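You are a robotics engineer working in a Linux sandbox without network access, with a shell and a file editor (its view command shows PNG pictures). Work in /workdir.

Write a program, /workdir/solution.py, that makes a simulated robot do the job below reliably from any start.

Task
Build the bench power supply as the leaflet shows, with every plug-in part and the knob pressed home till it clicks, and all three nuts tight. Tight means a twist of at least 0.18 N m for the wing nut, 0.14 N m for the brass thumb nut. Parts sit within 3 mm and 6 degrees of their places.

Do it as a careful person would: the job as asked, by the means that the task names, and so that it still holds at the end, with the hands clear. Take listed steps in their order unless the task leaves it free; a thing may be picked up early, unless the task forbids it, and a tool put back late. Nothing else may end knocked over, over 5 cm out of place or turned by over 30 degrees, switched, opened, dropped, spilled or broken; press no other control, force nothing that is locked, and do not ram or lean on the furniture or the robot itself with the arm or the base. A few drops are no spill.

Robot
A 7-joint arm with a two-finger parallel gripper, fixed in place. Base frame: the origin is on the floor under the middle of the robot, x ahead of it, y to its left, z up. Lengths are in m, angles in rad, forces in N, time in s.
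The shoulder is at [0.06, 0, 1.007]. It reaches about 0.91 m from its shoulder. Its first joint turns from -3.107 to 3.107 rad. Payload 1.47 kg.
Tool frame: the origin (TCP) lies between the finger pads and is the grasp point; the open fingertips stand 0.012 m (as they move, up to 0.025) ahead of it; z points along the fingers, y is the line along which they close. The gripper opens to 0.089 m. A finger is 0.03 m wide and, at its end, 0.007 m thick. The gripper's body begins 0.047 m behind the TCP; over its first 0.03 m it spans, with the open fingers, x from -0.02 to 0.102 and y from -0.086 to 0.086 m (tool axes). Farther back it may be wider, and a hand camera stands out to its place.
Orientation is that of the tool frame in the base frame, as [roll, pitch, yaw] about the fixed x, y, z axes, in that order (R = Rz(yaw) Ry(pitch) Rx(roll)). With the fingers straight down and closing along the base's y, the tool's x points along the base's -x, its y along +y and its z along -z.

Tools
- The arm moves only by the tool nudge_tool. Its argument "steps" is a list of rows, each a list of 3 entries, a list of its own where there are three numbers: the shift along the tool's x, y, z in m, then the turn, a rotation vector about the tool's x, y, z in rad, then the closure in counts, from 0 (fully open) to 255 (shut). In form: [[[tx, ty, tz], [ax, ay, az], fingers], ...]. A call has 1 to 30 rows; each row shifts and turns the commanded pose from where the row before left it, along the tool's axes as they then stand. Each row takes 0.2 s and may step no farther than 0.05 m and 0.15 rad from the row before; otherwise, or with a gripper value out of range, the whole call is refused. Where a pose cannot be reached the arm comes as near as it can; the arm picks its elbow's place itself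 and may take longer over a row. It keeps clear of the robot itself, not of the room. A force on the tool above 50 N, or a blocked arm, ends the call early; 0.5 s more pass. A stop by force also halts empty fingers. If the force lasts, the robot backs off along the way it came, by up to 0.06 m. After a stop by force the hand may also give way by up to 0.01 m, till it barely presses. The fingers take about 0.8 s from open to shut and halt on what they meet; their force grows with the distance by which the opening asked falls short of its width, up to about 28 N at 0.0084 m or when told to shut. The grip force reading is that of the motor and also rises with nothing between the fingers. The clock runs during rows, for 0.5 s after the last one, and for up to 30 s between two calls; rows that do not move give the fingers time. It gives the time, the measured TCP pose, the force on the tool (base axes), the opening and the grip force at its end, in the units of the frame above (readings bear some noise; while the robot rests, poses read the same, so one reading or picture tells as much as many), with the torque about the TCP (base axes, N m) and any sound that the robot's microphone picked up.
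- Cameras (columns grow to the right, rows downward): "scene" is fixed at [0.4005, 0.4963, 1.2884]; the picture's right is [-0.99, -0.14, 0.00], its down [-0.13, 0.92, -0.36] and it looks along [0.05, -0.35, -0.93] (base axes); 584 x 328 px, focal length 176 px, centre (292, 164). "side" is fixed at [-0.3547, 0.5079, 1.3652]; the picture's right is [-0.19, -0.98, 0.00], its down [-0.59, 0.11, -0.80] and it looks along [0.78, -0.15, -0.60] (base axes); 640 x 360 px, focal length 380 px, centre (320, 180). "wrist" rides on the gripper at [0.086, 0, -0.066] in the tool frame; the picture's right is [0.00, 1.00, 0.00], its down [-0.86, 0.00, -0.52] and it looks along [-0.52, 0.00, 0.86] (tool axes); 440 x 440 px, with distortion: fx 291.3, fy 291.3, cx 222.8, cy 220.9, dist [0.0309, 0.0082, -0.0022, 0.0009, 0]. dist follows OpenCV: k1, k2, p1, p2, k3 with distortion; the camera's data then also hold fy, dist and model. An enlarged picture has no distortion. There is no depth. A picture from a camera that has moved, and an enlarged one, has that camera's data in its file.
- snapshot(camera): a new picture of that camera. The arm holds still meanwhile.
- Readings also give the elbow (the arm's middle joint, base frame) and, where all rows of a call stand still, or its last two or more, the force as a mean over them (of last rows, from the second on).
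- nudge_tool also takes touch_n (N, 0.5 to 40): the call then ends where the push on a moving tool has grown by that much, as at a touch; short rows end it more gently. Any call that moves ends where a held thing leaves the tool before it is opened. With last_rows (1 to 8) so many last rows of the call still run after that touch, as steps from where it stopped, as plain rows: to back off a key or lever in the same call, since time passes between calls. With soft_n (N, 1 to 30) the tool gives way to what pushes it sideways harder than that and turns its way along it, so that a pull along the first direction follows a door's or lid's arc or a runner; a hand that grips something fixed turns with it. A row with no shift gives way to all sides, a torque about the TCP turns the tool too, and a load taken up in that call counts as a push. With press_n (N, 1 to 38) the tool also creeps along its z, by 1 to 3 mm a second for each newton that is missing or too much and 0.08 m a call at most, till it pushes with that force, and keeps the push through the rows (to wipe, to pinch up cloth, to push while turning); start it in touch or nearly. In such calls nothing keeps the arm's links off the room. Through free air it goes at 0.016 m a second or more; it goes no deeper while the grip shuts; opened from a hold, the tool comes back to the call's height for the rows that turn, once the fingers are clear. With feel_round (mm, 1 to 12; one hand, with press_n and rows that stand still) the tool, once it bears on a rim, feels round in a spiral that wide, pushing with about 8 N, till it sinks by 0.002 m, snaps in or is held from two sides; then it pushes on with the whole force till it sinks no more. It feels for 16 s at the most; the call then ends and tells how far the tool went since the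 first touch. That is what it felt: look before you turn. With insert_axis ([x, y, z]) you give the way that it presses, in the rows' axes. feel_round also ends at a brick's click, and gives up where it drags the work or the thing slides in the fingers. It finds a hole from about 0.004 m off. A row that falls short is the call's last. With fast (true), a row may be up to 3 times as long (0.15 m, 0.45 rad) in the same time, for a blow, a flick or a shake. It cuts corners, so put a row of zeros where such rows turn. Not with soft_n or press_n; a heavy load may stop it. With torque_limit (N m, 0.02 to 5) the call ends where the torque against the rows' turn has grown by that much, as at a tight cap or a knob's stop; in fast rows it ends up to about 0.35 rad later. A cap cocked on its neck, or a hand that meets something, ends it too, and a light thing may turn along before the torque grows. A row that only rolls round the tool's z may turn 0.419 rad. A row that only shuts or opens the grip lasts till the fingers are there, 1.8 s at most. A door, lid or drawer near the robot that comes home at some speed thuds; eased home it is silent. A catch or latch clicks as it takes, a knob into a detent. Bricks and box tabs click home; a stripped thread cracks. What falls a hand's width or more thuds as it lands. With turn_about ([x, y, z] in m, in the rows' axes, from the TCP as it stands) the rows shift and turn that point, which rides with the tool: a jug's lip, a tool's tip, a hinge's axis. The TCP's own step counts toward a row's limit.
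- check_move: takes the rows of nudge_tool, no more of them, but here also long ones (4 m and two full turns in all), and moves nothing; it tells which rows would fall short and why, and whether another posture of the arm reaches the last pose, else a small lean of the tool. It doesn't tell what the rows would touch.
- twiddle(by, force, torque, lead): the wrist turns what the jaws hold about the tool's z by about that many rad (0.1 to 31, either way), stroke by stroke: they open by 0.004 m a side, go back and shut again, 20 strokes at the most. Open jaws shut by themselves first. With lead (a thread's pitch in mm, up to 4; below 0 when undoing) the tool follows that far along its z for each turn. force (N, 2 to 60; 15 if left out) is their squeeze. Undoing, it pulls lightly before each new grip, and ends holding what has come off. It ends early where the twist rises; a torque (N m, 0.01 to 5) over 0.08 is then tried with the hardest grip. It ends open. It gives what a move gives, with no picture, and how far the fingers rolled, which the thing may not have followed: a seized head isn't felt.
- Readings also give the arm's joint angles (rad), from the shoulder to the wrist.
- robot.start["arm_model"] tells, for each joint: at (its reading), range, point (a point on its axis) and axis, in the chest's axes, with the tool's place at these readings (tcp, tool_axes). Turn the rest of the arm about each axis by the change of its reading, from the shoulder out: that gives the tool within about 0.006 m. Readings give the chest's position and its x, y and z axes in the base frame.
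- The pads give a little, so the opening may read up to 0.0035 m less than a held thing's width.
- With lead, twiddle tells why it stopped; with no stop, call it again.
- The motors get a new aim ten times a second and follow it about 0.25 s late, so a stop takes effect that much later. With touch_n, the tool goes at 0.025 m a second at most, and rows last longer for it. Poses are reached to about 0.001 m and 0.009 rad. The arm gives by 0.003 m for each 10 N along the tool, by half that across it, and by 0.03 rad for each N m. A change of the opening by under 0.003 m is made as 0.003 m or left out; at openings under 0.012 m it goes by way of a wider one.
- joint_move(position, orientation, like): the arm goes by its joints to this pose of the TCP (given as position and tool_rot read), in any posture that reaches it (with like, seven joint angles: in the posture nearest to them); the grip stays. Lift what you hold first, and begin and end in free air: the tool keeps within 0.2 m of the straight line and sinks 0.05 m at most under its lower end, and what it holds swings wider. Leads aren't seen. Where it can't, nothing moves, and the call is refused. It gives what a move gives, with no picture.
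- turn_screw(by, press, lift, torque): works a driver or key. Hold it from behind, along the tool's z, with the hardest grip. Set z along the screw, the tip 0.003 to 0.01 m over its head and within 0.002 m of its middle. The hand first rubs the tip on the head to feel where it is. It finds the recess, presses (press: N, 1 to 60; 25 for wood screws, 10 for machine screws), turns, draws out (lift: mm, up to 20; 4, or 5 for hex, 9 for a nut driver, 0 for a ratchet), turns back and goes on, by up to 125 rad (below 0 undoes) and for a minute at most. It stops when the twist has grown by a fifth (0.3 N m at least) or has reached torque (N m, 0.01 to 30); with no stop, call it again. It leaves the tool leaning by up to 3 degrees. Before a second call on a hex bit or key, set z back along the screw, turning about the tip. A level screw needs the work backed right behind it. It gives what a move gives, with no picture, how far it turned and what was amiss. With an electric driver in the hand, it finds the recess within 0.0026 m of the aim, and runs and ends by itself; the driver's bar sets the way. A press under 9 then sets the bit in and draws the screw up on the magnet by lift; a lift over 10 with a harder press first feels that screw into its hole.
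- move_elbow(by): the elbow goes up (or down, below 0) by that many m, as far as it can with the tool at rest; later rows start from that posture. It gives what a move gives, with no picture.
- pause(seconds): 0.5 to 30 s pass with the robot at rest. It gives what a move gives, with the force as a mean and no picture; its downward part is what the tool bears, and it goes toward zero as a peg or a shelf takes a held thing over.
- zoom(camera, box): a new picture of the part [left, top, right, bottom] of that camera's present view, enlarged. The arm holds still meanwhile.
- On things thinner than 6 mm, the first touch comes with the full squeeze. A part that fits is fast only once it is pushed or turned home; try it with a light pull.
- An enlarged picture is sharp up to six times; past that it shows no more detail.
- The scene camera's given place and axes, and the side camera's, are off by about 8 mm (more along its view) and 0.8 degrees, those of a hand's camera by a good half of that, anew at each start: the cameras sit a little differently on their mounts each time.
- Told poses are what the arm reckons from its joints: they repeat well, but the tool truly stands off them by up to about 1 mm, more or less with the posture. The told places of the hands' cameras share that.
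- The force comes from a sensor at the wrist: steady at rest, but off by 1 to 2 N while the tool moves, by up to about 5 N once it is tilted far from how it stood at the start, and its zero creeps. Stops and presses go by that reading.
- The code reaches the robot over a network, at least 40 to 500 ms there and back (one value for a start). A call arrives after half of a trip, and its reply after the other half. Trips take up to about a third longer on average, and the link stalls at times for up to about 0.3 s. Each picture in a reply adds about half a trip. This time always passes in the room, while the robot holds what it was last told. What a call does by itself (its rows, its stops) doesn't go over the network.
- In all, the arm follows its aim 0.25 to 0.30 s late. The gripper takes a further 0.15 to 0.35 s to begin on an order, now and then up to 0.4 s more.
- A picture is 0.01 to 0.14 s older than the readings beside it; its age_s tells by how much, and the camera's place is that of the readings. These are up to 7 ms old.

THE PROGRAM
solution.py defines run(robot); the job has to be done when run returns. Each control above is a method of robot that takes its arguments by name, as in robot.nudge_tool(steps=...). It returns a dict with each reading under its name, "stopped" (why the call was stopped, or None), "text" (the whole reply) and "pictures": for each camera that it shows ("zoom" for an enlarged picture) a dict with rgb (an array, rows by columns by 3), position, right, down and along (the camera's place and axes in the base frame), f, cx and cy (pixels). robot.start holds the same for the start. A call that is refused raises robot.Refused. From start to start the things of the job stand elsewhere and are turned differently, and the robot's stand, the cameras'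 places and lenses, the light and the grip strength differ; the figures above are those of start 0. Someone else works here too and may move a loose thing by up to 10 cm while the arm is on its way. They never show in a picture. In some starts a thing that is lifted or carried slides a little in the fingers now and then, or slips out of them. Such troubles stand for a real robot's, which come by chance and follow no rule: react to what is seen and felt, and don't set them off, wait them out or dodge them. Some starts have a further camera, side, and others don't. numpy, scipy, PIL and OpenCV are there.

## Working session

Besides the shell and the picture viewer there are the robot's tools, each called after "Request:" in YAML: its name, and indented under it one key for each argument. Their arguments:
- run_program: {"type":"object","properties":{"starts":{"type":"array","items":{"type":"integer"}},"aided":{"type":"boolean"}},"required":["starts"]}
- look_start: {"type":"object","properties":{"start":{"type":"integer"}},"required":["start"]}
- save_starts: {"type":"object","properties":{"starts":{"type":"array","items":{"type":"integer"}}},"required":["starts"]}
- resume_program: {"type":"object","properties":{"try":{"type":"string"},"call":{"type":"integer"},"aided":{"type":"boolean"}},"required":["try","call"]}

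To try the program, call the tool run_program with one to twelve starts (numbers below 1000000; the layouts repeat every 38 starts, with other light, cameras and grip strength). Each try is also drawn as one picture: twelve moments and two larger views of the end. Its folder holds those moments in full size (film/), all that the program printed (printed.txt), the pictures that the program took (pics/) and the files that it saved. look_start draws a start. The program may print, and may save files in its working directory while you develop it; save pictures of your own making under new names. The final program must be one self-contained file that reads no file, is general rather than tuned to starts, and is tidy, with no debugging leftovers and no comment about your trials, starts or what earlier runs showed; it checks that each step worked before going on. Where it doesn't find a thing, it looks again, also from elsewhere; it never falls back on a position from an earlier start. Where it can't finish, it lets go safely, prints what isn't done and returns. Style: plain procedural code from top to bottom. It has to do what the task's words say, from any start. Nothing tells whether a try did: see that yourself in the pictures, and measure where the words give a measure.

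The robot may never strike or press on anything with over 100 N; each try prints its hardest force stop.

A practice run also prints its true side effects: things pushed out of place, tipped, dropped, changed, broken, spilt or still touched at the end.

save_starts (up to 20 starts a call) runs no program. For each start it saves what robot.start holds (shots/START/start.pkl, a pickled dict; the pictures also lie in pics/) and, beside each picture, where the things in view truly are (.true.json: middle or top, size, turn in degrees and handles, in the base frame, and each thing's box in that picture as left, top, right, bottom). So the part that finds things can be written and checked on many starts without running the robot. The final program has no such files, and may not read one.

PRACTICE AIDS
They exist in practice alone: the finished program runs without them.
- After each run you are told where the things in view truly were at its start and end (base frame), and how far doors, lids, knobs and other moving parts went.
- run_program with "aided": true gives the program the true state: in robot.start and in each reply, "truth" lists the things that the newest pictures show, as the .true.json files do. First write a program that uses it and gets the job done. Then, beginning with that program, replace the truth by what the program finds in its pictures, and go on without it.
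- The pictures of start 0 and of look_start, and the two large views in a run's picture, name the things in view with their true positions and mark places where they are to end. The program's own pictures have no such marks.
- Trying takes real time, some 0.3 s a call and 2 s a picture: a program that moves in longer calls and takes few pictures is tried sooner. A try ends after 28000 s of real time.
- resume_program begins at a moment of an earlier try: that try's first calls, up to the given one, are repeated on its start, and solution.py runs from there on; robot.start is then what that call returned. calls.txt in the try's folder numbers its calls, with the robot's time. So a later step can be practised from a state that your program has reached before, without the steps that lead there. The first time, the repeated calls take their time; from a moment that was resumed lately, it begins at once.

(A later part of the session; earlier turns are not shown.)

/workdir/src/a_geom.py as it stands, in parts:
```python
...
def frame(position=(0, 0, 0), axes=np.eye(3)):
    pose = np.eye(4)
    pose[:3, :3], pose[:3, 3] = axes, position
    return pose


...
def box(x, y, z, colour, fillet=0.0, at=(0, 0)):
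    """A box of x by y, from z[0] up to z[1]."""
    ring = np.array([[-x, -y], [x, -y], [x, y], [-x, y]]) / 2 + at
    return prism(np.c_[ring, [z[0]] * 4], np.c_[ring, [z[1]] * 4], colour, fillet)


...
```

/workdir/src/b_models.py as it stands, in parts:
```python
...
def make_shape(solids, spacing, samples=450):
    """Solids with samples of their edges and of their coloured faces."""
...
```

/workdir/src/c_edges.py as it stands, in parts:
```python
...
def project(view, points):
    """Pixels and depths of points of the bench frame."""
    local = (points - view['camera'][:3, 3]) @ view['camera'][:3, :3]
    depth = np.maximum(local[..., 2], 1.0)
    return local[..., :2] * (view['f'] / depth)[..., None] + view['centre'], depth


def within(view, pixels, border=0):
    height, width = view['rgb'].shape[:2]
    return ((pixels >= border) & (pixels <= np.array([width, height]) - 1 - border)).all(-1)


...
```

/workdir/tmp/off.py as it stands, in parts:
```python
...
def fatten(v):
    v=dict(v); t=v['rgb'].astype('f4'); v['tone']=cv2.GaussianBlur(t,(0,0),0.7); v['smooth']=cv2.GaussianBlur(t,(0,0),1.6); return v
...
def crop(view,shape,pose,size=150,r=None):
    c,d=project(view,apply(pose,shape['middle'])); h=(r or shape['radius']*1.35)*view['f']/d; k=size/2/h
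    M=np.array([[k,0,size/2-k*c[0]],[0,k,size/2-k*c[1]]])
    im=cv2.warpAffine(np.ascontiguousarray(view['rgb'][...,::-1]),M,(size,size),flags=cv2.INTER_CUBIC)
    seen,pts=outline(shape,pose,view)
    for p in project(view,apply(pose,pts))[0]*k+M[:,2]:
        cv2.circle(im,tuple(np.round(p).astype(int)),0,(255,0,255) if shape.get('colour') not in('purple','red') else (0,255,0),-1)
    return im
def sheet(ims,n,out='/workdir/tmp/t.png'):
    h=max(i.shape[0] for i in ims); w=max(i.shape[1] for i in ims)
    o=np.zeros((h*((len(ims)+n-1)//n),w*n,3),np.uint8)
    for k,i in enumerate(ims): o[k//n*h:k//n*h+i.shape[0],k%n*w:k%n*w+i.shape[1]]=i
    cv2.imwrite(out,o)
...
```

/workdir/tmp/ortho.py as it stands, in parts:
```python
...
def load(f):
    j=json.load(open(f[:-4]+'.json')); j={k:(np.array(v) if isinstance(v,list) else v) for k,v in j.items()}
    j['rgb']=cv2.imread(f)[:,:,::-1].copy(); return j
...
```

View /workdir/tmp/t.png

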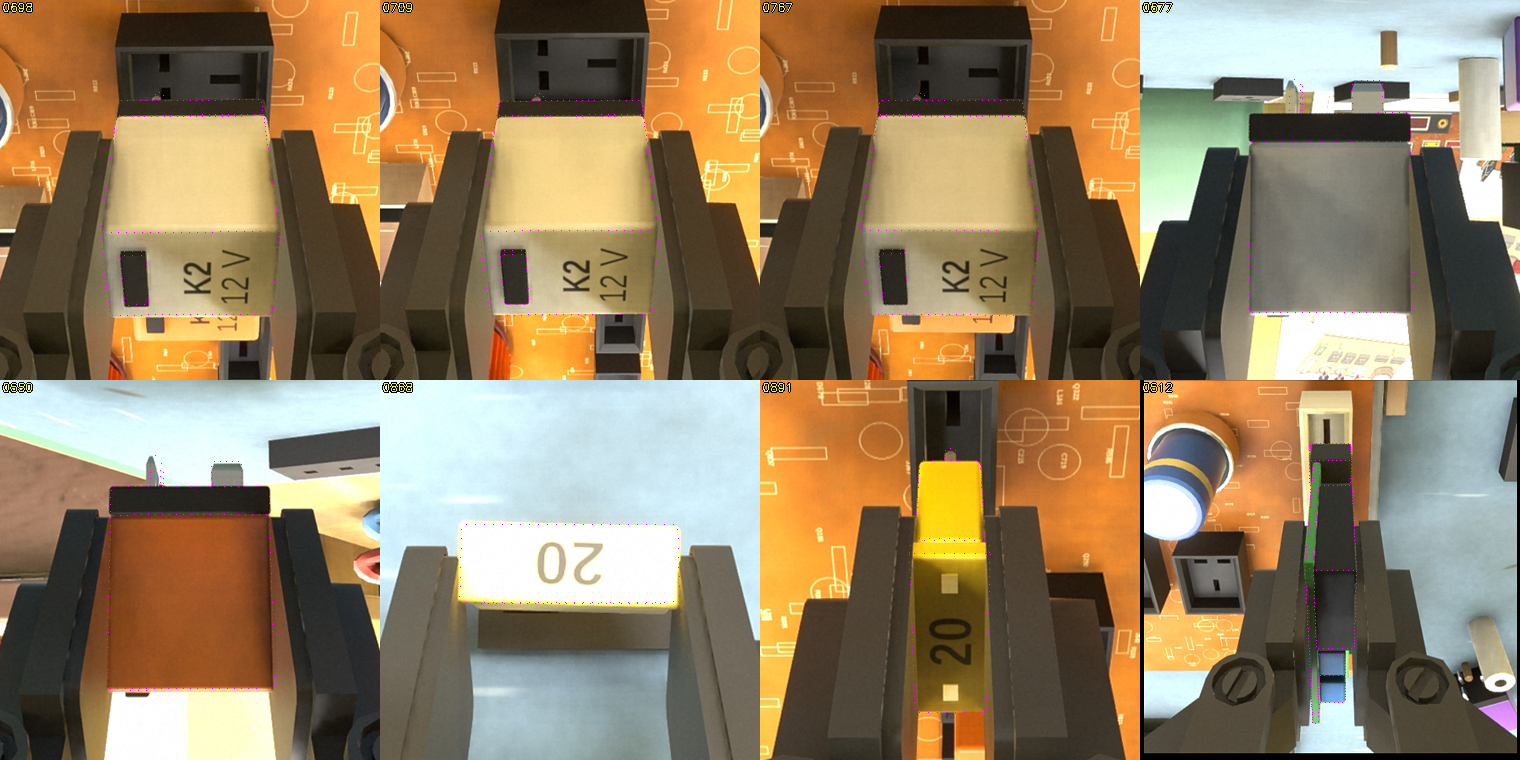

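```bash
cd /workdir/tmp; cat > t11.py <<'E'
from off import *
V0=pickle.load(open('V0.pkl','rb')); print(V0['board'][0].keys())
ims=[]
def get(v):
    v=dict(v); v.setdefault('screens',[]); return v
so=box(34.8,14.8,(12,28),'black',at=(-62,144)); sh=make_shape([so],2.5,50)
B=[get(v) for v in V0['board']]
sc=lambda v:v['f']/project(v,np.array([-62,144,25.]))[1]
B=[v for v in B if within(v,project(v,np.array([-62,144,25.]))[0],60)]
B.sort(key=lambda v:-sc(v)); print([round(float(sc(v)),1) for v in B])
for v in B[:4]:
    im=crop(v,sh,frame(),380,24); ims.append((255*(im/255.)**0.55).astype('u1'))
for v in V0['fuse'][:4]: ims.append(cv2.resize(v['rgb'][...,::-1],(380,380)))
sheet(ims,4)
E
python t11.py
```

```text
dict_keys(['rgb', 'f', 'cx', 'cy', 'R', 'c'])Traceback (most recent call last):
  File "/workdir/tmp/t11.py", line 9, in <module>
    B=[v for v in B if within(v,project(v,np.array([-62,144,25.]))[0],60)]
                                ~~~~~~~^^^^^^^^^^^^^^^^^^^^^^^^^^^
  File "/workdir/solution.py", line 462, in project
    local = (points - view['camera'][:3, 3]) @ view['camera'][:3, :3]
                      ~~~~^^^^^^^^^^
KeyError: 'camera'
```

View /workdir/tmp/t.png

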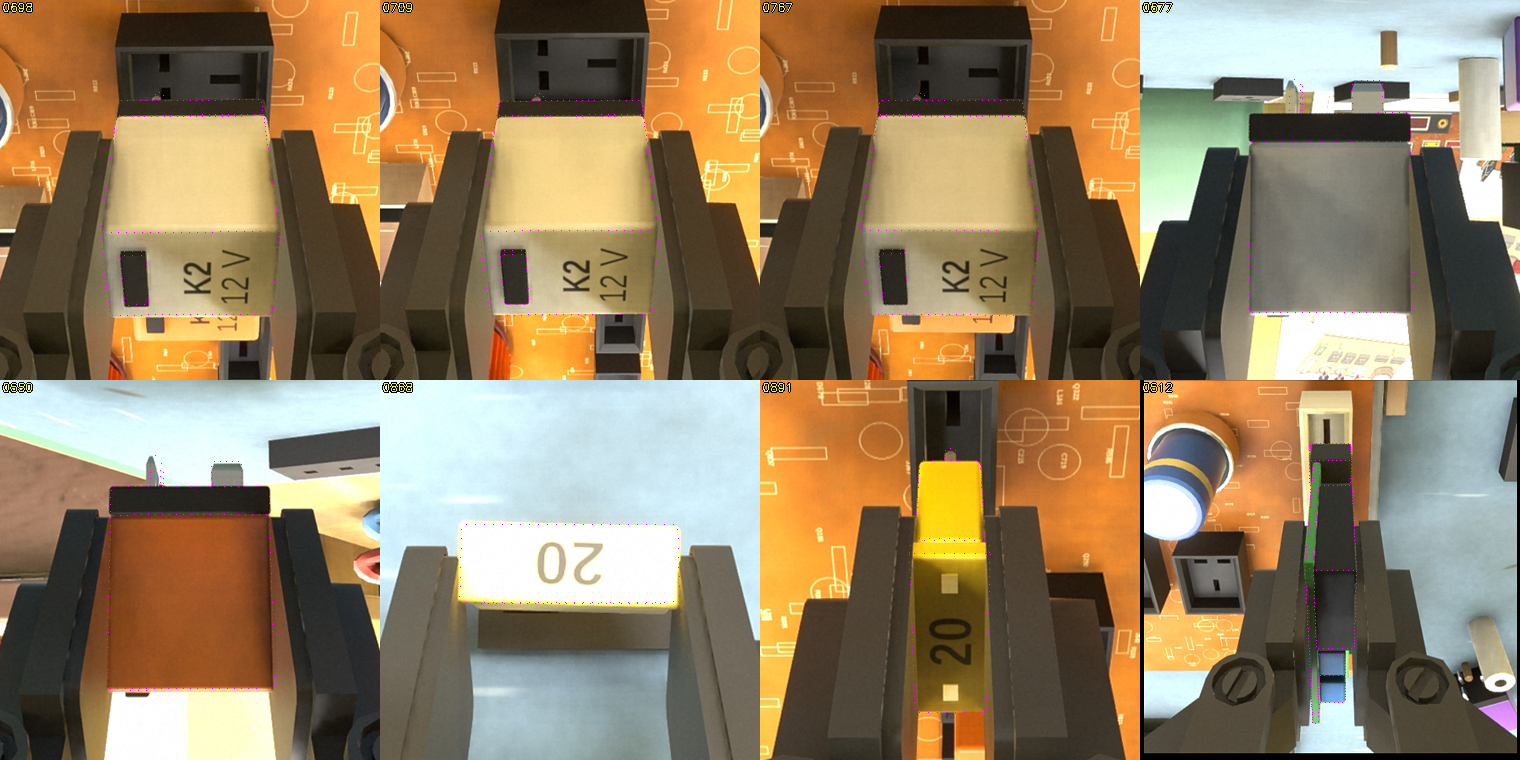

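```bash
cd /workdir/tmp; cat >> off.py <<'E'
def old(v):
    R=np.array(v['R']); R=R if R[2,2]<0 and abs(np.linalg.det(R)-1)<.01 else R
    return fatten(dict(rgb=v['rgb'],f=v['f'],centre=np.array([v['cx'],v['cy']])-0.5,camera=frame(v['c'],R),screens=[],range=200.))
E
sed -i 's/    v=dict(v); v.setdefault.*/    return old(v)/' t11.py; cat dims.py | head -12; python t11.py
```

```text
import pickle,sys
exec(open('src/a_geom.py').read()); exec(open('src/c_edges.py').read())
V=pickle.load(open('tmp/V0.pkl','rb'))
def mk(v):
    t=v['rgb'].astype('f4')
    return dict(rgb=v['rgb'],f=v['f'],centre=np.array([v['cx'],v['cy']])-0.5,camera=frame(v['c'],v['R']),tone=cv2.GaussianBlur(t,(0,0),0.7),smooth=cv2.GaussianBlur(t,(0,0),1.6),screens=[])
def shp(sol,sp=1.0): return dict(solids=sol,edges=edge_samples(sol,sp))
def draw(shape,pose,v,sz=440):
    im=cv2.resize(v['rgb'][:,:,::-1],(sz,sz),interpolation=cv2.INTER_CUBIC).copy(); s=sz/440
    seen,p=outline(shape,pose,v)
    for q in project(v,apply(pose,p))[0]: cv2.circle(im,(int((q[0]+.5)*s*16-8),int((q[1]+.5)*s*16-8)),14,(255,0,255),-1,cv2.LINE_AA,4)
    return im[::-1,::-1]
dict_keys(['rgb', 'f', 'cx', 'cy', 'R', 'c'])
[4.0, 3.7, 3.7, 3.7, 3.7, 3.7, 3.7, 3.7, 3.6, 3.6, 3.6, 3.6, 3.6, 3.6, 3.6, 3.5, 3.4]
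```

View /workdir/tmp/t.png

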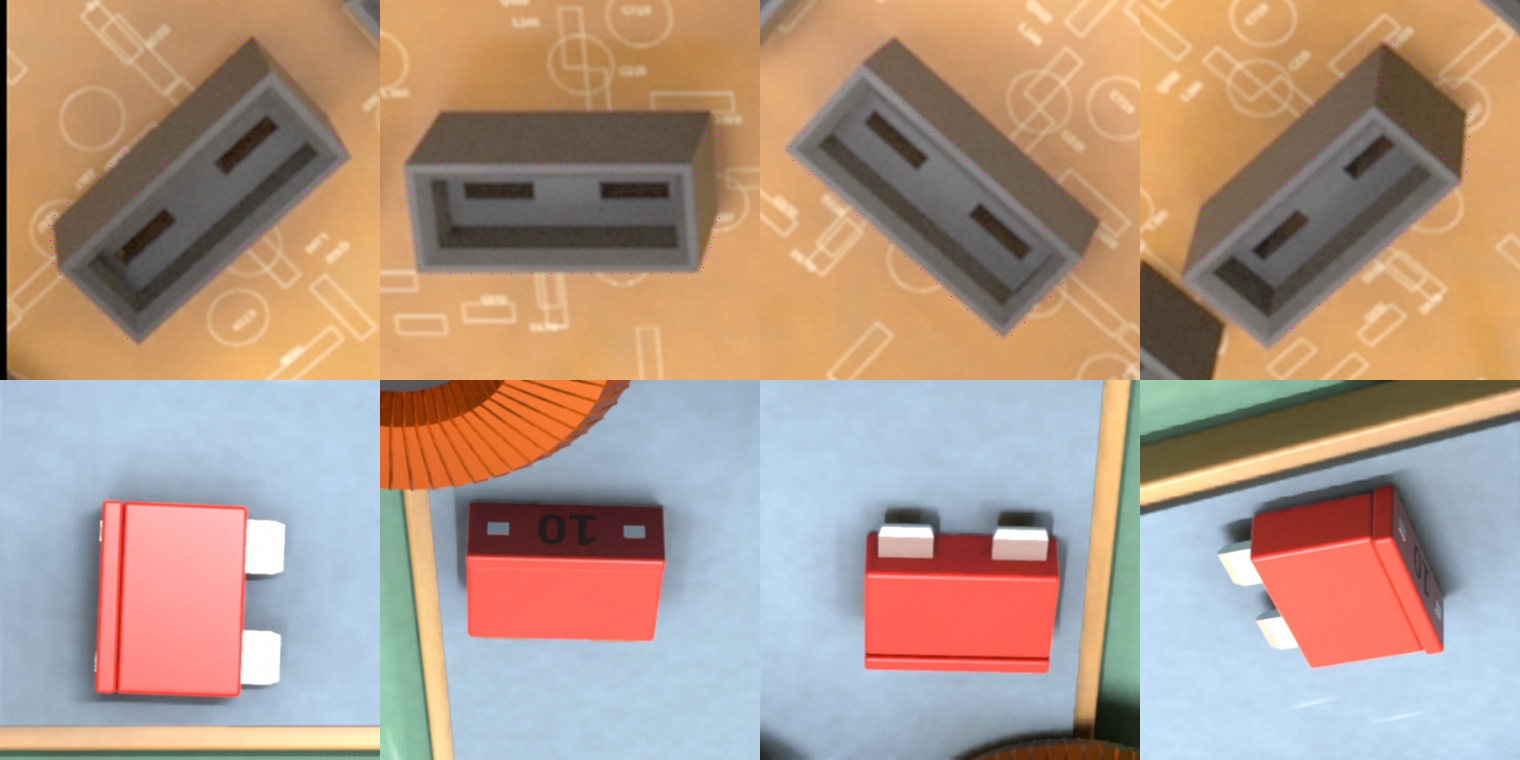

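```bash
cd /workdir && ls && wc -l src/*.py && cat build.sh
```

```text
build.sh
pics
runs
shots
solution.py
src
start0
tmp
   155 src/a_geom.py
   300 src/b_models.py
   138 src/c_edges.py
   297 src/d_find.py
   199 src/e_arm.py
   242 src/f_look.py
   208 src/g_plan.py
   183 src/h_hand.py
   217 src/i_mount.py
    97 src/j_job.py
    68 src/y_debug.py
    21 src/z_arm.py
    24 src/z_exp.py
    18 src/z_main.py
    10 src/z_survey.py
  2177 total
#!/bin/bash
# build.sh MAIN [CHECKPOINT.pkl] : concatenates the sources, with src/MAIN.py as the last piece
cd /workdir; cat src/[a-x]_*.py src/y_debug.py > solution.py
if [ -n "$2" ]; then python -c "
import zlib,base64,sys,re
print('STATE =',repr(base64.b64encode(zlib.compress(open('$2','rb').read())).decode())); print('CALLS[0] =',int('$2'[-8:-4]))" >> solution.py; fi
cat src/$1.py >> solution.py
```

```bash
cd /workdir && cat src/a_geom.py src/b_models.py
```

```text
import cv2
import numpy as np
from scipy.spatial.transform import Rotation

UP = np.array([0.0, 0.0, 1.0])
OPEN = 89.0


# ---------------------------------------------------------------- poses

def unit(v):
    v = np.asarray(v, float)
    return v / np.maximum(np.linalg.norm(v, axis=-1, keepdims=True), 1e-12)


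def turn(axis, degrees):
    return Rotation.from_rotvec(unit(axis) * np.radians(degrees)).as_matrix()


def frame(position=(0, 0, 0), axes=np.eye(3)):
    pose = np.eye(4)
    pose[:3, :3], pose[:3, 3] = axes, position
    return pose


def inverse(pose):
    return frame(-pose[:3, :3].T @ pose[:3, 3], pose[:3, :3].T)


def apply(pose, points):
    return np.asarray(points, float) @ pose[:3, :3].T + pose[:3, 3]


def shifted(pose, offset):
    return frame(offset) @ pose


def raised(pose, height):
    return shifted(pose, UP * height)


def twist(step):
    """The pose made by a shift (mm) and a rotation vector (rad)."""
    return frame(step[:3], Rotation.from_rotvec(step[3:]).as_matrix())


def rotation_vector(axes):
    return Rotation.from_matrix(axes[:3, :3]).as_rotvec()


def degrees_between(a, b):
    return np.degrees(np.arccos(np.clip(unit(a) @ unit(b), -1, 1)))


def swing(a, b):
    """The shortest rotation that takes direction a to direction b."""
    return turn(np.cross(a, b), degrees_between(a, b))


# ---------------------------------------------------------------- shapes

def prism(low, high, colour, fillet=0.0):
    """A convex solid between two rings of corners."""
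    low, high = np.array(low, float), np.array(high, float)
    middle = (low.mean(0) + high.mean(0)) / 2
    sides = np.cross(np.roll(low, -1, 0) - low, high - low)
    cap = np.cross(low[1] - low[0], low[2] - low[1])
    normals = unit(np.vstack([sides, cap, cap]))
    anchors = np.vstack([low, low[0], high[0]])
    normals *= np.sign(np.sum(normals * (anchors - middle), 1))[:, None]
    return dict(low=low, high=high, normals=normals, offsets=np.sum(normals * anchors, 1),
                colour=colour, fillet=fillet)


def box(x, y, z, colour, fillet=0.0, at=(0, 0)):
    """A box of x by y, from z[0] up to z[1]."""
    ring = np.array([[-x, -y], [x, -y], [x, y], [-x, y]]) / 2 + at
    return prism(np.c_[ring, [z[0]] * 4], np.c_[ring, [z[1]] * 4], colour, fillet)


def rod(diameter, z, colour, fillet=0.0, at=(0, 0), top=None, sides=28):
    """A cylinder, or a cone's stump if its top has another diameter."""
    angles = (np.arange(sides) + 0.5) * 2 * np.pi / sides
    ring = np.c_[np.cos(angles), np.sin(angles)] / 2
    return prism(np.c_[ring * diameter + at, [z[0]] * sides],
                 np.c_[ring * (top or diameter) + at, [z[1]] * sides], colour, fillet)


def moved(solids, pose):
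    return [prism(apply(pose, s['low']), apply(pose, s['high']), s['colour'], s['fillet'])
            for s in solids]


def inside(solids, points, margin=0.0):
    found = np.zeros(len(points), bool)
    for s in solids:
        found |= (points @ s['normals'].T - s['offsets']).max(1) < margin
    return found


def hidden(solids, points, eye):
    """Which points have one of the solids between them and the eye."""
    rays = unit(eye - points)
    found = np.zeros(len(points), bool)
    for s in solids:
        room = s['offsets'] - 0.05 - points @ s['normals'].T
        rate = rays @ s['normals'].T
        reach = room / np.where(np.abs(rate) < 1e-9, 1e-9, rate)
        enter = np.where(rate < 0, reach, 0.0).max(1)
        leave = np.where(rate >= 0, reach, 1e9).min(1)
        found |= np.maximum(enter, 0.0) < leave
    return found


def edge_samples(solids, spacing):
    """Rows of point, direction, the two faces' normals, fillet and length along all edges."""
    rows = []
    for s in solids:
        low, high, normals, n = s['low'], s['high'], s['normals'], len(s['low'])
        for i in range(n):
            j = (i + 1) % n
            for a, b, other in ((low[i], low[j], n), (high[i], high[j], n + 1),
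                                (low[i], high[i], (i - 1) % n)):
                length = np.linalg.norm(b - a)
                count = max(1, int(length / spacing + 0.37))
                if length > 0.3:
                    rest = np.r_[(b - a) / length, normals[i], normals[other], s['fillet'],
                                 length / count]
                    rows += [np.r_[a + (b - a) * (k + 0.5) / count, rest] for k in range(count)]
    rows = np.array(rows)
    return rows[~inside(solids, rows[:, :3], -0.1)]


def face_samples(solids, spacing):
    """Points on the outside of the solids, with their normals times their areas and colours."""
    points, areas, colours = [], [], []
    for s in solids:
        low, high, n = s['low'], s['high'], len(s['low'])
        quads = [(low[i], low[(i + 1) % n], high[(i + 1) % n], high[i], i) for i in range(n)]
        for ring, face in ((low, n), (high, n + 1)):
            quads += [(ring[i], ring[i + 1], ring[n - 2 - i], ring[n - 1 - i], face)
                      for i in range(n // 2 - 1)]
        for a, b, c, d, face in quads:
            whole = np.linalg.norm(np.cross(c - a, d - b)) / 2
            count = max(1, round(whole / spacing ** 2))
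            order = np.arange(count)[:, None]
            u, v = (order + 0.5) / count, ((order + len(points)) * 0.618034) % 1
            u, v = (u, v) if np.linalg.norm(b - a) > np.linalg.norm(d - a) else (v, u)
            area = whole / count
            points.append((a + (b - a) * u) * (1 - v) + (d + (c - d) * u) * v)
            areas += [s['normals'][face] * area] * len(u)
            colours += [s['colour']] * len(u)
    points, areas, colours = np.vstack(points), np.array(areas), np.array(colours)
    outer = ~inside(solids, points + 0.02 * unit(areas))
    return points[outer], areas[outer], colours[outer]


# ---------------------------------------------------------------- the kit and the bench
# A part's frame has its origin in the middle of the face it sits on, and its axes as mounted.

def pins(x, y, places):
    return [box(x, y, (-6, 0), 'steel', at=place) for place in places]


def hole(diameter, z, at=(0, 0), colour='hole'):
    return rod(diameter, (z - 0.05, z + 0.05), colour, at=at, sides=16)


def relay(colour):
    return [box(21, 28, (0, 5), 'black', 0.7), box(21, 28, (5, 34), colour, 0.7),
            box(12.4, 4, (34, 34.8), 'black', at=(0, 9)),
            *pins(5, 1.6, [(-5, 6.3), (5, 6.3)]), *pins(1.6, 5.6, [(0, -7)])]


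def fuse(colour):
    return [box(29, 9, (0, 19), colour, 0.7), box(29, 10.2, (19, 22), colour, 0.5),
            *pins(8, 1.6, [(-8.5, 0), (8.5, 0)])]


def wing(side):
    ring = [(5, 2.3), (8.9, 2.3), (16, 10.3), (16, 16.7), (10, 16.7), (5, 8.2)]
    return prism([(side * x, -1.5, z) for x, z in ring], [(side * x, 1.5, z) for x, z in ring],
                 'steel')


def kind(solids, colour, symmetry, grips, **more):
    """symmetry: like turns about z (0 if round). grips: closing axis, width, z from and to,
    half breadth of the face that the pads meet, and its x and y if it is off the middle."""
    return dict(dict(solids=solids, colour=colour, symmetry=symmetry, grips=grips, holders=[],
                     spins=symmetry == 0, reversible=False, squeeze=OPEN), **more)


RELAY_GRIPS = [('y', 28, 0, 34, 10.5), ('x', 21, 0, 34, 14), ('z', 40.4, 14.2, 14.2, 2)]
FUSE_GRIPS = [('y', 10.2, 0, 22, 14.5), ('x', 29, 0, 22, 4.5), ('z', 28, 8, 8, 1)]
KINDS = {
    'rubber pad': kind([rod(54, (0, 2.6), 'rubber', 0.4, sides=32), hole(7, 2.6), hole(7, 0)],
                       'rubber', 0, [('x', 54, 0, 2.6, 0)], reversible=True, squeeze=4.0),
    'transformer': kind([rod(50.2, (0, 4), 'copper', top=58.2, sides=32),
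                         rod(58.2, (4, 24), 'copper', sides=32),
                         rod(58.2, (24, 28), 'copper', top=50.2, sides=32),
                         rod(28, (-0.05, 28.05), 'core')],
                        'copper', 0, [('x', 58.2, 4, 24, 0), ('z', 28, 14, 14, 25)],
                        reversible=True),
    'clamp disc': kind([rod(48, (0, 2), 'black', sides=32), rod(47.4, (2, 6), 'steel', 0.3, sides=32),
                        hole(7, 6), hole(7, 0)], 'steel', 0, [('x', 48, 0, 6, 0)]),
    'wing nut': kind([rod(13.6, (0, 8.5), 'steel', 0.5), hole(6.5, 0), hole(6.5, 8.5),
                      wing(-1), wing(1)],
                     'steel', 2, [('y', 3, 13, 16.7, 13), ('x', 31.6, 10.3, 16.7, 0, 0, -1.5),
                                  ('z', 16.7, 8.3, 8.3, 2)], spins=True),
    'capacitor': kind([rod(22.8, (0, 1.1), 'blue', top=25), rod(25, (1.1, 2), 'blue'),
                       rod(25.04, (2, 6.1), 'steel'), rod(25, (6.1, 30.8), 'blue'),
                       rod(25.04, (30.8, 35), 'yellow'), rod(25, (35, 41), 'blue'),
                       rod(25, (41, 42), 'blue', top=23), rod(19.7, (42, 42.3), 'steel')],
                      'blue', 0, [('x', 25, 2, 41, 0), ('z', 42.3, 21, 21, 9)]),
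    'rectifier': kind([box(28, 28, (0, 11), 'black', 0.8), box(28, 28, (11, 14), 'steel'),
                       *[box(1.6, 28, (14, 30), 'steel', at=(x, 0))
                         for x in np.linspace(-13.2, 13.2, 6)],
                       *pins(6, 1.6, [(-8, -8), (8, -8), (-8, 8), (8, 8)])],
                      'steel', 2, [('x', 28, 0, 30, 14), ('y', 28, 0, 30, 14), ('z', 36, 12, 12, 7)]),
    'terminal block': kind([box(13, 31, (0, 23), 'green', 0.7),
                            *pins(2, 2, [(0, -10), (0, 0), (0, 10)]),
                            *[rod(5.6, (23, 23.3), 'steel', at=(0, y), sides=12) for y in (-10, 0, 10)]],
                           'green', 2, [('x', 13, 0, 23, 15.5), ('y', 31, 0, 23, 6.5), ('z', 29.3, 8.6, 8.6, 1)],
                           holders=[(345, 30)]),
    'regulator card': kind([box(12, 60, (0, 10), 'black', 0.3),
                            box(1.6, 58, (10, 52.2), 'card', at=(-4, 0)),
                            box(9.2, 26, (18.3, 50.8), 'black', 0.3, at=(1.4, 13.9)),
                            *[box(7.3, 9, (39.3, 49.1), 'blue', 0.7, at=(0.45, y)) for y in (-8.1, -20.1)],
                            box(7.3, 9, (20.3, 30), 'yellow', 0.7, at=(0.45, -15)),
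                            *pins(1.6, 17, [(0, 14)]), *pins(1.6, 27, [(0, -13)])],
                           'card', 1, [('x', 10.8, 22, 50.8, 8, 0.6, 7), ('y', 60, 0, 10, 5)],
                           holders=[(345, 130)]),
    'orange relay': kind(relay('orange'), 'orange', 1, RELAY_GRIPS),
    'white relay': kind(relay('white'), 'white', 1, RELAY_GRIPS),
    'purple relay': kind(relay('purple'), 'purple', 1, RELAY_GRIPS),
    'red fuse': kind(fuse('red'), 'red', 2, FUSE_GRIPS, holders=[(-200, 90), (-200, 145)]),
    'yellow fuse': kind(fuse('yellow'), 'yellow', 2, FUSE_GRIPS, holders=[(-200, 90), (-200, 145)]),
    'spacer': kind([rod(14, (0, 35), 'white'), hole(5.8, 0), hole(5.8, 35)], 'white', 0,
                   [('x', 14, 0, 35, 0), ('z', 35, 17.5, 17.5, 5)], reversible=True),
    'meter panel': kind([box(180, 40, (0, 6), 'black'), box(52, 28, (6, 13), 'white', 0.5, at=(-22, 0)),
                         box(44, 20, (13, 13.05), 'red', at=(-22, 0)),
                         rod(11.6, (6, 8), 'steel', at=(34, 0), sides=12),
                         rod(6, (8, 17.3), 'steel', 0.7, at=(34, 0), sides=16),
                         hole(6.3, 6, (-75, 0)), hole(6.3, 6, (75, 0))],
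                        'red', 1, [('y', 40, 0, 6, 20)], mark=(-22, 0, 13)),
    'knob': kind([rod(22.1, (0, 10.5), 'red'), rod(22.1, (10.5, 14.5), 'red'),
                  rod(22.1, (14.5, 17), 'red', top=19), hole(6.5, 0)],
                 'red', 0, [('x', 22.1, 0, 15, 0), ('z', 17, 8.5, 8.5, 8)]),
    'thumb nut': kind([rod(12.7, (0, 3), 'brass'), rod(20, (3, 13), 'brass', 0.5),
                       hole(5.6, 0), hole(5.6, 13)],
                      'brass', 0, [('x', 20, 3, 13, 0), ('z', 13, 6.5, 6.5, 5)]),
}

# The leaflet's steps in their order: the part, its seat, how it is fixed, and how far above its
# seat it meets its stud or socket.
LEAFLET = [
    ('rubber pad', (-97, 209, 12), 'slide', 45), ('transformer', (-97, 209, 14.6), 'slide', 42.4),
    ('clamp disc', (-97, 209, 42.6), 'slide', 14.4), ('wing nut', (-97, 209, 48.6), 'screw', 8.4),
    ('capacitor', (20, 216, 12), 'plug', 12.2), ('capacitor', (64, 216, 12), 'plug', 12.2),
    ('rectifier', (-30, 216, 20), 'plug', 8),
    ('terminal block', (116, 132, 20), 'plug', 8), ('regulator card', (114, 206, 20), 'plug', 8),
    ('orange relay', (-12, 158, 20), 'plug', 8), ('white relay', (26, 158, 20), 'plug', 8),
    ('purple relay', (64, 158, 20), 'plug', 8),
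    ('yellow fuse', (-62, 144, 20), 'plug', 8), ('red fuse', (-108, 144, 20), 'plug', 8),
    ('spacer', (-75, 100, 12), 'slide', 47), ('spacer', (75, 100, 12), 'slide', 47),
    ('meter panel', (0, 100, 47), 'slide', 12),
    ('thumb nut', (-75, 100, 53), 'screw', 6), ('thumb nut', (75, 100, 53), 'screw', 6),
    ('knob', (34, 100, 55), 'plug', 9.3),
]

BOARD_MIDDLE = np.array([0.0, 162.3, 12.0])
SOCKETS = [
    *[box(26.8, 33.8, (12, 28), 'black', at=(x, 158)) for x in (-12, 26, 64)],
    *[box(34.8, 14.8, (12, 28), 'black', at=(x, 144)) for x in (-108, -62)],
    box(33.8, 33.8, (12, 28), 'ivory', at=(-30, 216)),
    box(17.9, 65.9, (12, 28), 'ivory', at=(114, 206)),
    box(18.8, 36.8, (12, 28), 'card', at=(116, 132)),
    *[rod(31.2, (12, 24.2), 'mirror', at=(x, 216)) for x in (20, 64)],
    *[hole(28.7, 24.2, (x, 216), 'mirror') for x in (20, 64)],
    *[rod(4.9, (12, 59), 'mirror', 1.0, at=(x, 100), sides=12) for x in (-75, 75)],
    rod(5.9, (12, 57), 'mirror', 1.0, at=(-97, 209), sides=12),
]
BOARD = [box(268, 170, (0, 10), 'steel', at=BOARD_MIDDLE[:2]),
         box(262, 164, (10, 12), 'board', at=BOARD_MIDDLE[:2])]
HOLDERS = [
    *[box(27, 34, (0, 8), 'black', at=(x, 215)) for x in (200, 260, 320)],
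    *[box(35, 15, (0, 8), 'black', at=(-200, y)) for y in (90, 145)],
    box(19, 37, (0, 8), 'black', at=(345, 30)), box(34, 34, (0, 8), 'black', at=(-265, 210)),
    box(18, 66, (0, 8), 'black', at=(345, 130)),
]
RESTS = [
    *[box(20, 8, (0, 6), 'wood', at=(x, y)) for x in (-124, 124) for y in (73, 251.5)],
    *[box(8, 20, (0, 6), 'wood', at=(x, y)) for x in (-139, 139) for y in (86, 238.5)],
    *[rod(5.5, (0, 10), 'wood', at=(x, 69), sides=8) for x in (187, 241)],
    *[rod(30, (0, 10), 'wood', at=(-340, y)) for y in (30, 210)],
    *[rod(5.5, (10, 18), 'wood', at=(-340, y), sides=8) for y in (30, 210)],
    *[box(12, 40, (0, 10), 'wood', at=(x, 0)) for x in (-50, 50)],
]
DESK_TOP = -11.0
GROUND = [box(1310, 600, (-30, DESK_TOP - 0.1), 'wood', at=(211, 218)),
          box(872, 590, (-20, DESK_TOP), 'mat', at=(-2, 217)),
          box(792, 305, (DESK_TOP, -0.1), 'wood', at=(0, 108.5)),
          box(786, 299, (-1, 0), 'plate', at=(0, 108.5))]
FURNITURE = [
    prism([(-214, 277, -11), (214, 277, -11), (214, 430, -11), (-214, 430, -11)],
          [(-214, 423, 255), (214, 423, 255), (214, 430, 255), (-214, 430, 255)], 'any'),
    box(296, 230, (-11, 80), 'any', at=(378, 392)), box(210, 220, (-11, 82), 'any', at=(-333, 400)),
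    box(190, 215, (-11, 28), 'any', at=(600, 100)), box(300, 300, (-11, 36), 'any', at=(572, -237)),
    box(240, 260, (-11, 150), 'any', at=(600, -240)), box(1400, 40, (-11, 900), 'any', at=(100, 530)),
]


def make_shape(solids, spacing, samples=450):
    """Solids with samples of their edges and of their coloured faces."""
    corners = np.vstack([np.vstack([s['low'], s['high']]) for s in solids])
    middle = (corners.min(0) + corners.max(0)) / 2
    area = np.linalg.norm(face_samples(solids, 5)[1], axis=1).sum()
    points, areas, colours = face_samples(solids, np.sqrt(area / samples))
    shown = np.isin(colours, MATERIALS) & ~inside(solids, points + 4.2 * unit(areas))
    edges = edge_samples(solids, spacing)
    hull = np.vstack([edges[::len(edges) // 90 + 1, :3], corners[::len(corners) // 70 + 1]])
    return dict(solids=solids, edges=edges, corners=corners, middle=middle,
                radius=np.linalg.norm(corners - middle, axis=1).max(),
                hull=hull, body=hull[hull[:, 2] > -0.1],
                faces=(points[shown].astype('f4'), areas[shown].astype('f4'),
                       np.array([MATERIALS.index(c) for c in colours[shown]])))


def make_parts():
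    """One record for each part of the leaflet; its pose is None until it has been found."""
    shapes = {name: {**info, **make_shape(info['solids'], 2.5 if name == 'meter panel' else 1.2)}
              for name, info in KINDS.items()}
    return [dict(name=name, shape=shapes[name], seat=frame(seat), fixing=fixing, entry=entry,
                 pose=None, last=np.zeros(3), placed=False, done=False) for name, seat, fixing, entry in LEAFLET]


def middle_of(part):
    return apply(part['pose'], part['shape']['middle'])


def lose(part, place):
    """Notes that the part is no longer known to be anywhere, and where it was last."""
    part.update(pose=None, last=place, placed=False)


def solids_of(parts):
    return [s for p in parts if p['pose'] is not None for s in moved(p['shape']['solids'], p['pose'])]


def others(job, part=None):
    return [p for p in job['parts'] if p is not part and p is not job['held']]


def fixtures(job):
    return HOLDERS + RESTS + moved(BOARD + SOCKETS, job['board'])


# ---------------------------------------------------------------- the hand

LENS = frame((86, 0, -66), np.array([[0, 1, 0], [-0.8563, 0, -0.5165], [-0.5165, 0, 0.8563]]).T)


def tip_depth(gap):
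    """How far the fingertips stand ahead of the TCP."""
    return 25.0 - 0.0108 * (gap / 2 - 9.8) ** 2


def finger_solids(gap):
    tip, solids = tip_depth(gap), []
    for side in (-1, 1):
        solids += [box(32, 8, (tip - 40, tip + 0.5), 'any', at=(0, side * (gap / 2 + 3.5))),
                   box(19, 8, (tip - 45, tip - 7), 'any', at=(0, side * (gap / 2 + 10.5))),
                   box(30, 45, (-80, tip - 39), 'any', at=(0, side * (gap / 2 + 24)))]
    return solids


def lattice(xs, ys, zs):
    return np.stack(np.meshgrid(xs, ys, zs), -1).reshape(-1, 3).astype(float)


def finger_points(width, gap):
    """Points round the fingers as they close from this gap on a thing of this width."""
    tip = max(tip_depth(width), tip_depth(gap))
    pad = np.linspace(width / 2 + 0.7, gap / 2 + 7, 5)
    back = gap / 2 + np.array([10.5, 13.5])
    one = np.vstack([
        lattice(np.linspace(-13.5, 13.5, 10), pad, [tip]),
        lattice([-15.5, 15.5], pad, tip - np.array([2, 5, 8, 12, 16, 21, 27, 33, 39])),
        lattice([-7, -2, 2, 7], back, [tip - 8]),
        lattice([-8.5, 8.5], back, tip - np.array([11, 17, 24, 32])),
        *[lattice([-14, 0, 14], [gap / 2 + y], [tip - z])
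          for y, z in ((10, 39), (17, 41), (23, 47), (30, 51), (37, 53), (44, 55))]])
    return np.vstack([one, one * [1, -1, 1]])


BODY_POINTS = np.vstack([
    lattice(np.linspace(-23, 23, 5), np.linspace(-48, 48, 9), [-47]),
    *[lattice([-x, x], np.linspace(-48, 48, 9), [z]) for x, z in ((27, -62), (30, -80), (36, -115))],
    lattice([-54, -42], [-18, -6, 6, 18], [-79, -100, -121]),
    *[lattice([x], [-12, 0, 12], [z])
      for x, z in ((74, -76), (84, -67), (94, -61), (101, -72), (108, -83), (60, -92), (48, -102))],
    *[lattice([50 * np.cos(a)], [50 * np.sin(a)], [-150, -190]) for a in np.arange(12) * np.pi / 6]])


# ---------------------------------------------------------------- room to move

MAP_CORNER = np.array([-620.0, -300.0])
MAP_SIZE = (860, 1340)
MARGINS = (0.7, 1.5, 3.0, 5.0)


def draw_heights(heights, solids):
    for s in solids:
        corners = np.vstack([s['low'], s['high']])[:, :2] - MAP_CORNER
        x0, y0 = np.maximum(np.floor(corners.min(0)).astype(int), 0)
        x1, y1 = np.minimum(np.ceil(corners.max(0)).astype(int) + 1, MAP_SIZE[::-1])
        if x1 <= x0 or y1 <= y0:
            continue
        x, y = np.meshgrid(np.arange(x0, x1) + MAP_CORNER[0], np.arange(y0, y1) + MAP_CORNER[1])
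        top, bottom = np.full(x.shape, 1e4), np.full(x.shape, -1e4)
        for (nx, ny, nz), offset in zip(s['normals'], s['offsets']):
            level = (offset + 0.3 * np.hypot(nx, ny) - nx * x - ny * y) / (nz if abs(nz) > 1e-6 else 1e-6)
            top, bottom = (np.minimum(top, level), bottom) if nz >= -1e-6 else (top, np.maximum(bottom, level))
        patch = heights[y0:y1, x0:x1]
        patch[:] = np.where(top >= bottom, np.maximum(patch, top), patch)
    return heights


def widen(heights, margin):
    reach = int(np.ceil(margin))
    x, y = np.meshgrid(*[np.arange(-reach, reach + 1)] * 2)
    return cv2.dilate(heights, (np.hypot(x, y) <= margin + 0.35).astype('u1'))


def height_maps(job, part=None):
    """The height of all things but this part and the held one, widened by each of the margins."""
    heights = draw_heights(job['ground'].copy(), fixtures(job) + solids_of(others(job, part)))
    return {margin: widen(heights, margin) for margin in (*MARGINS, 9.0)}


def cell(x, y):
    left, front = (MAP_CORNER - 0.5).tolist()
    return (np.clip(y - front, 0, MAP_SIZE[0] - 1).astype('i4') * MAP_SIZE[1]
            + np.clip(x - left, 0, MAP_SIZE[1] - 1).astype('i4'))


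def height_at(heights, points):
    return heights.take(cell(points[..., 0], points[..., 1]))


def headroom(heights, poses, points):
    """How far the points could sink, at each of the poses, before they touch."""
    x, y, z = (np.asarray(poses, 'f4')[..., i, :] @ np.vstack([points.T, np.ones(len(points))]).astype('f4')
               for i in range(3))
    return (z - heights.take(cell(x, y))).min(-1)
```

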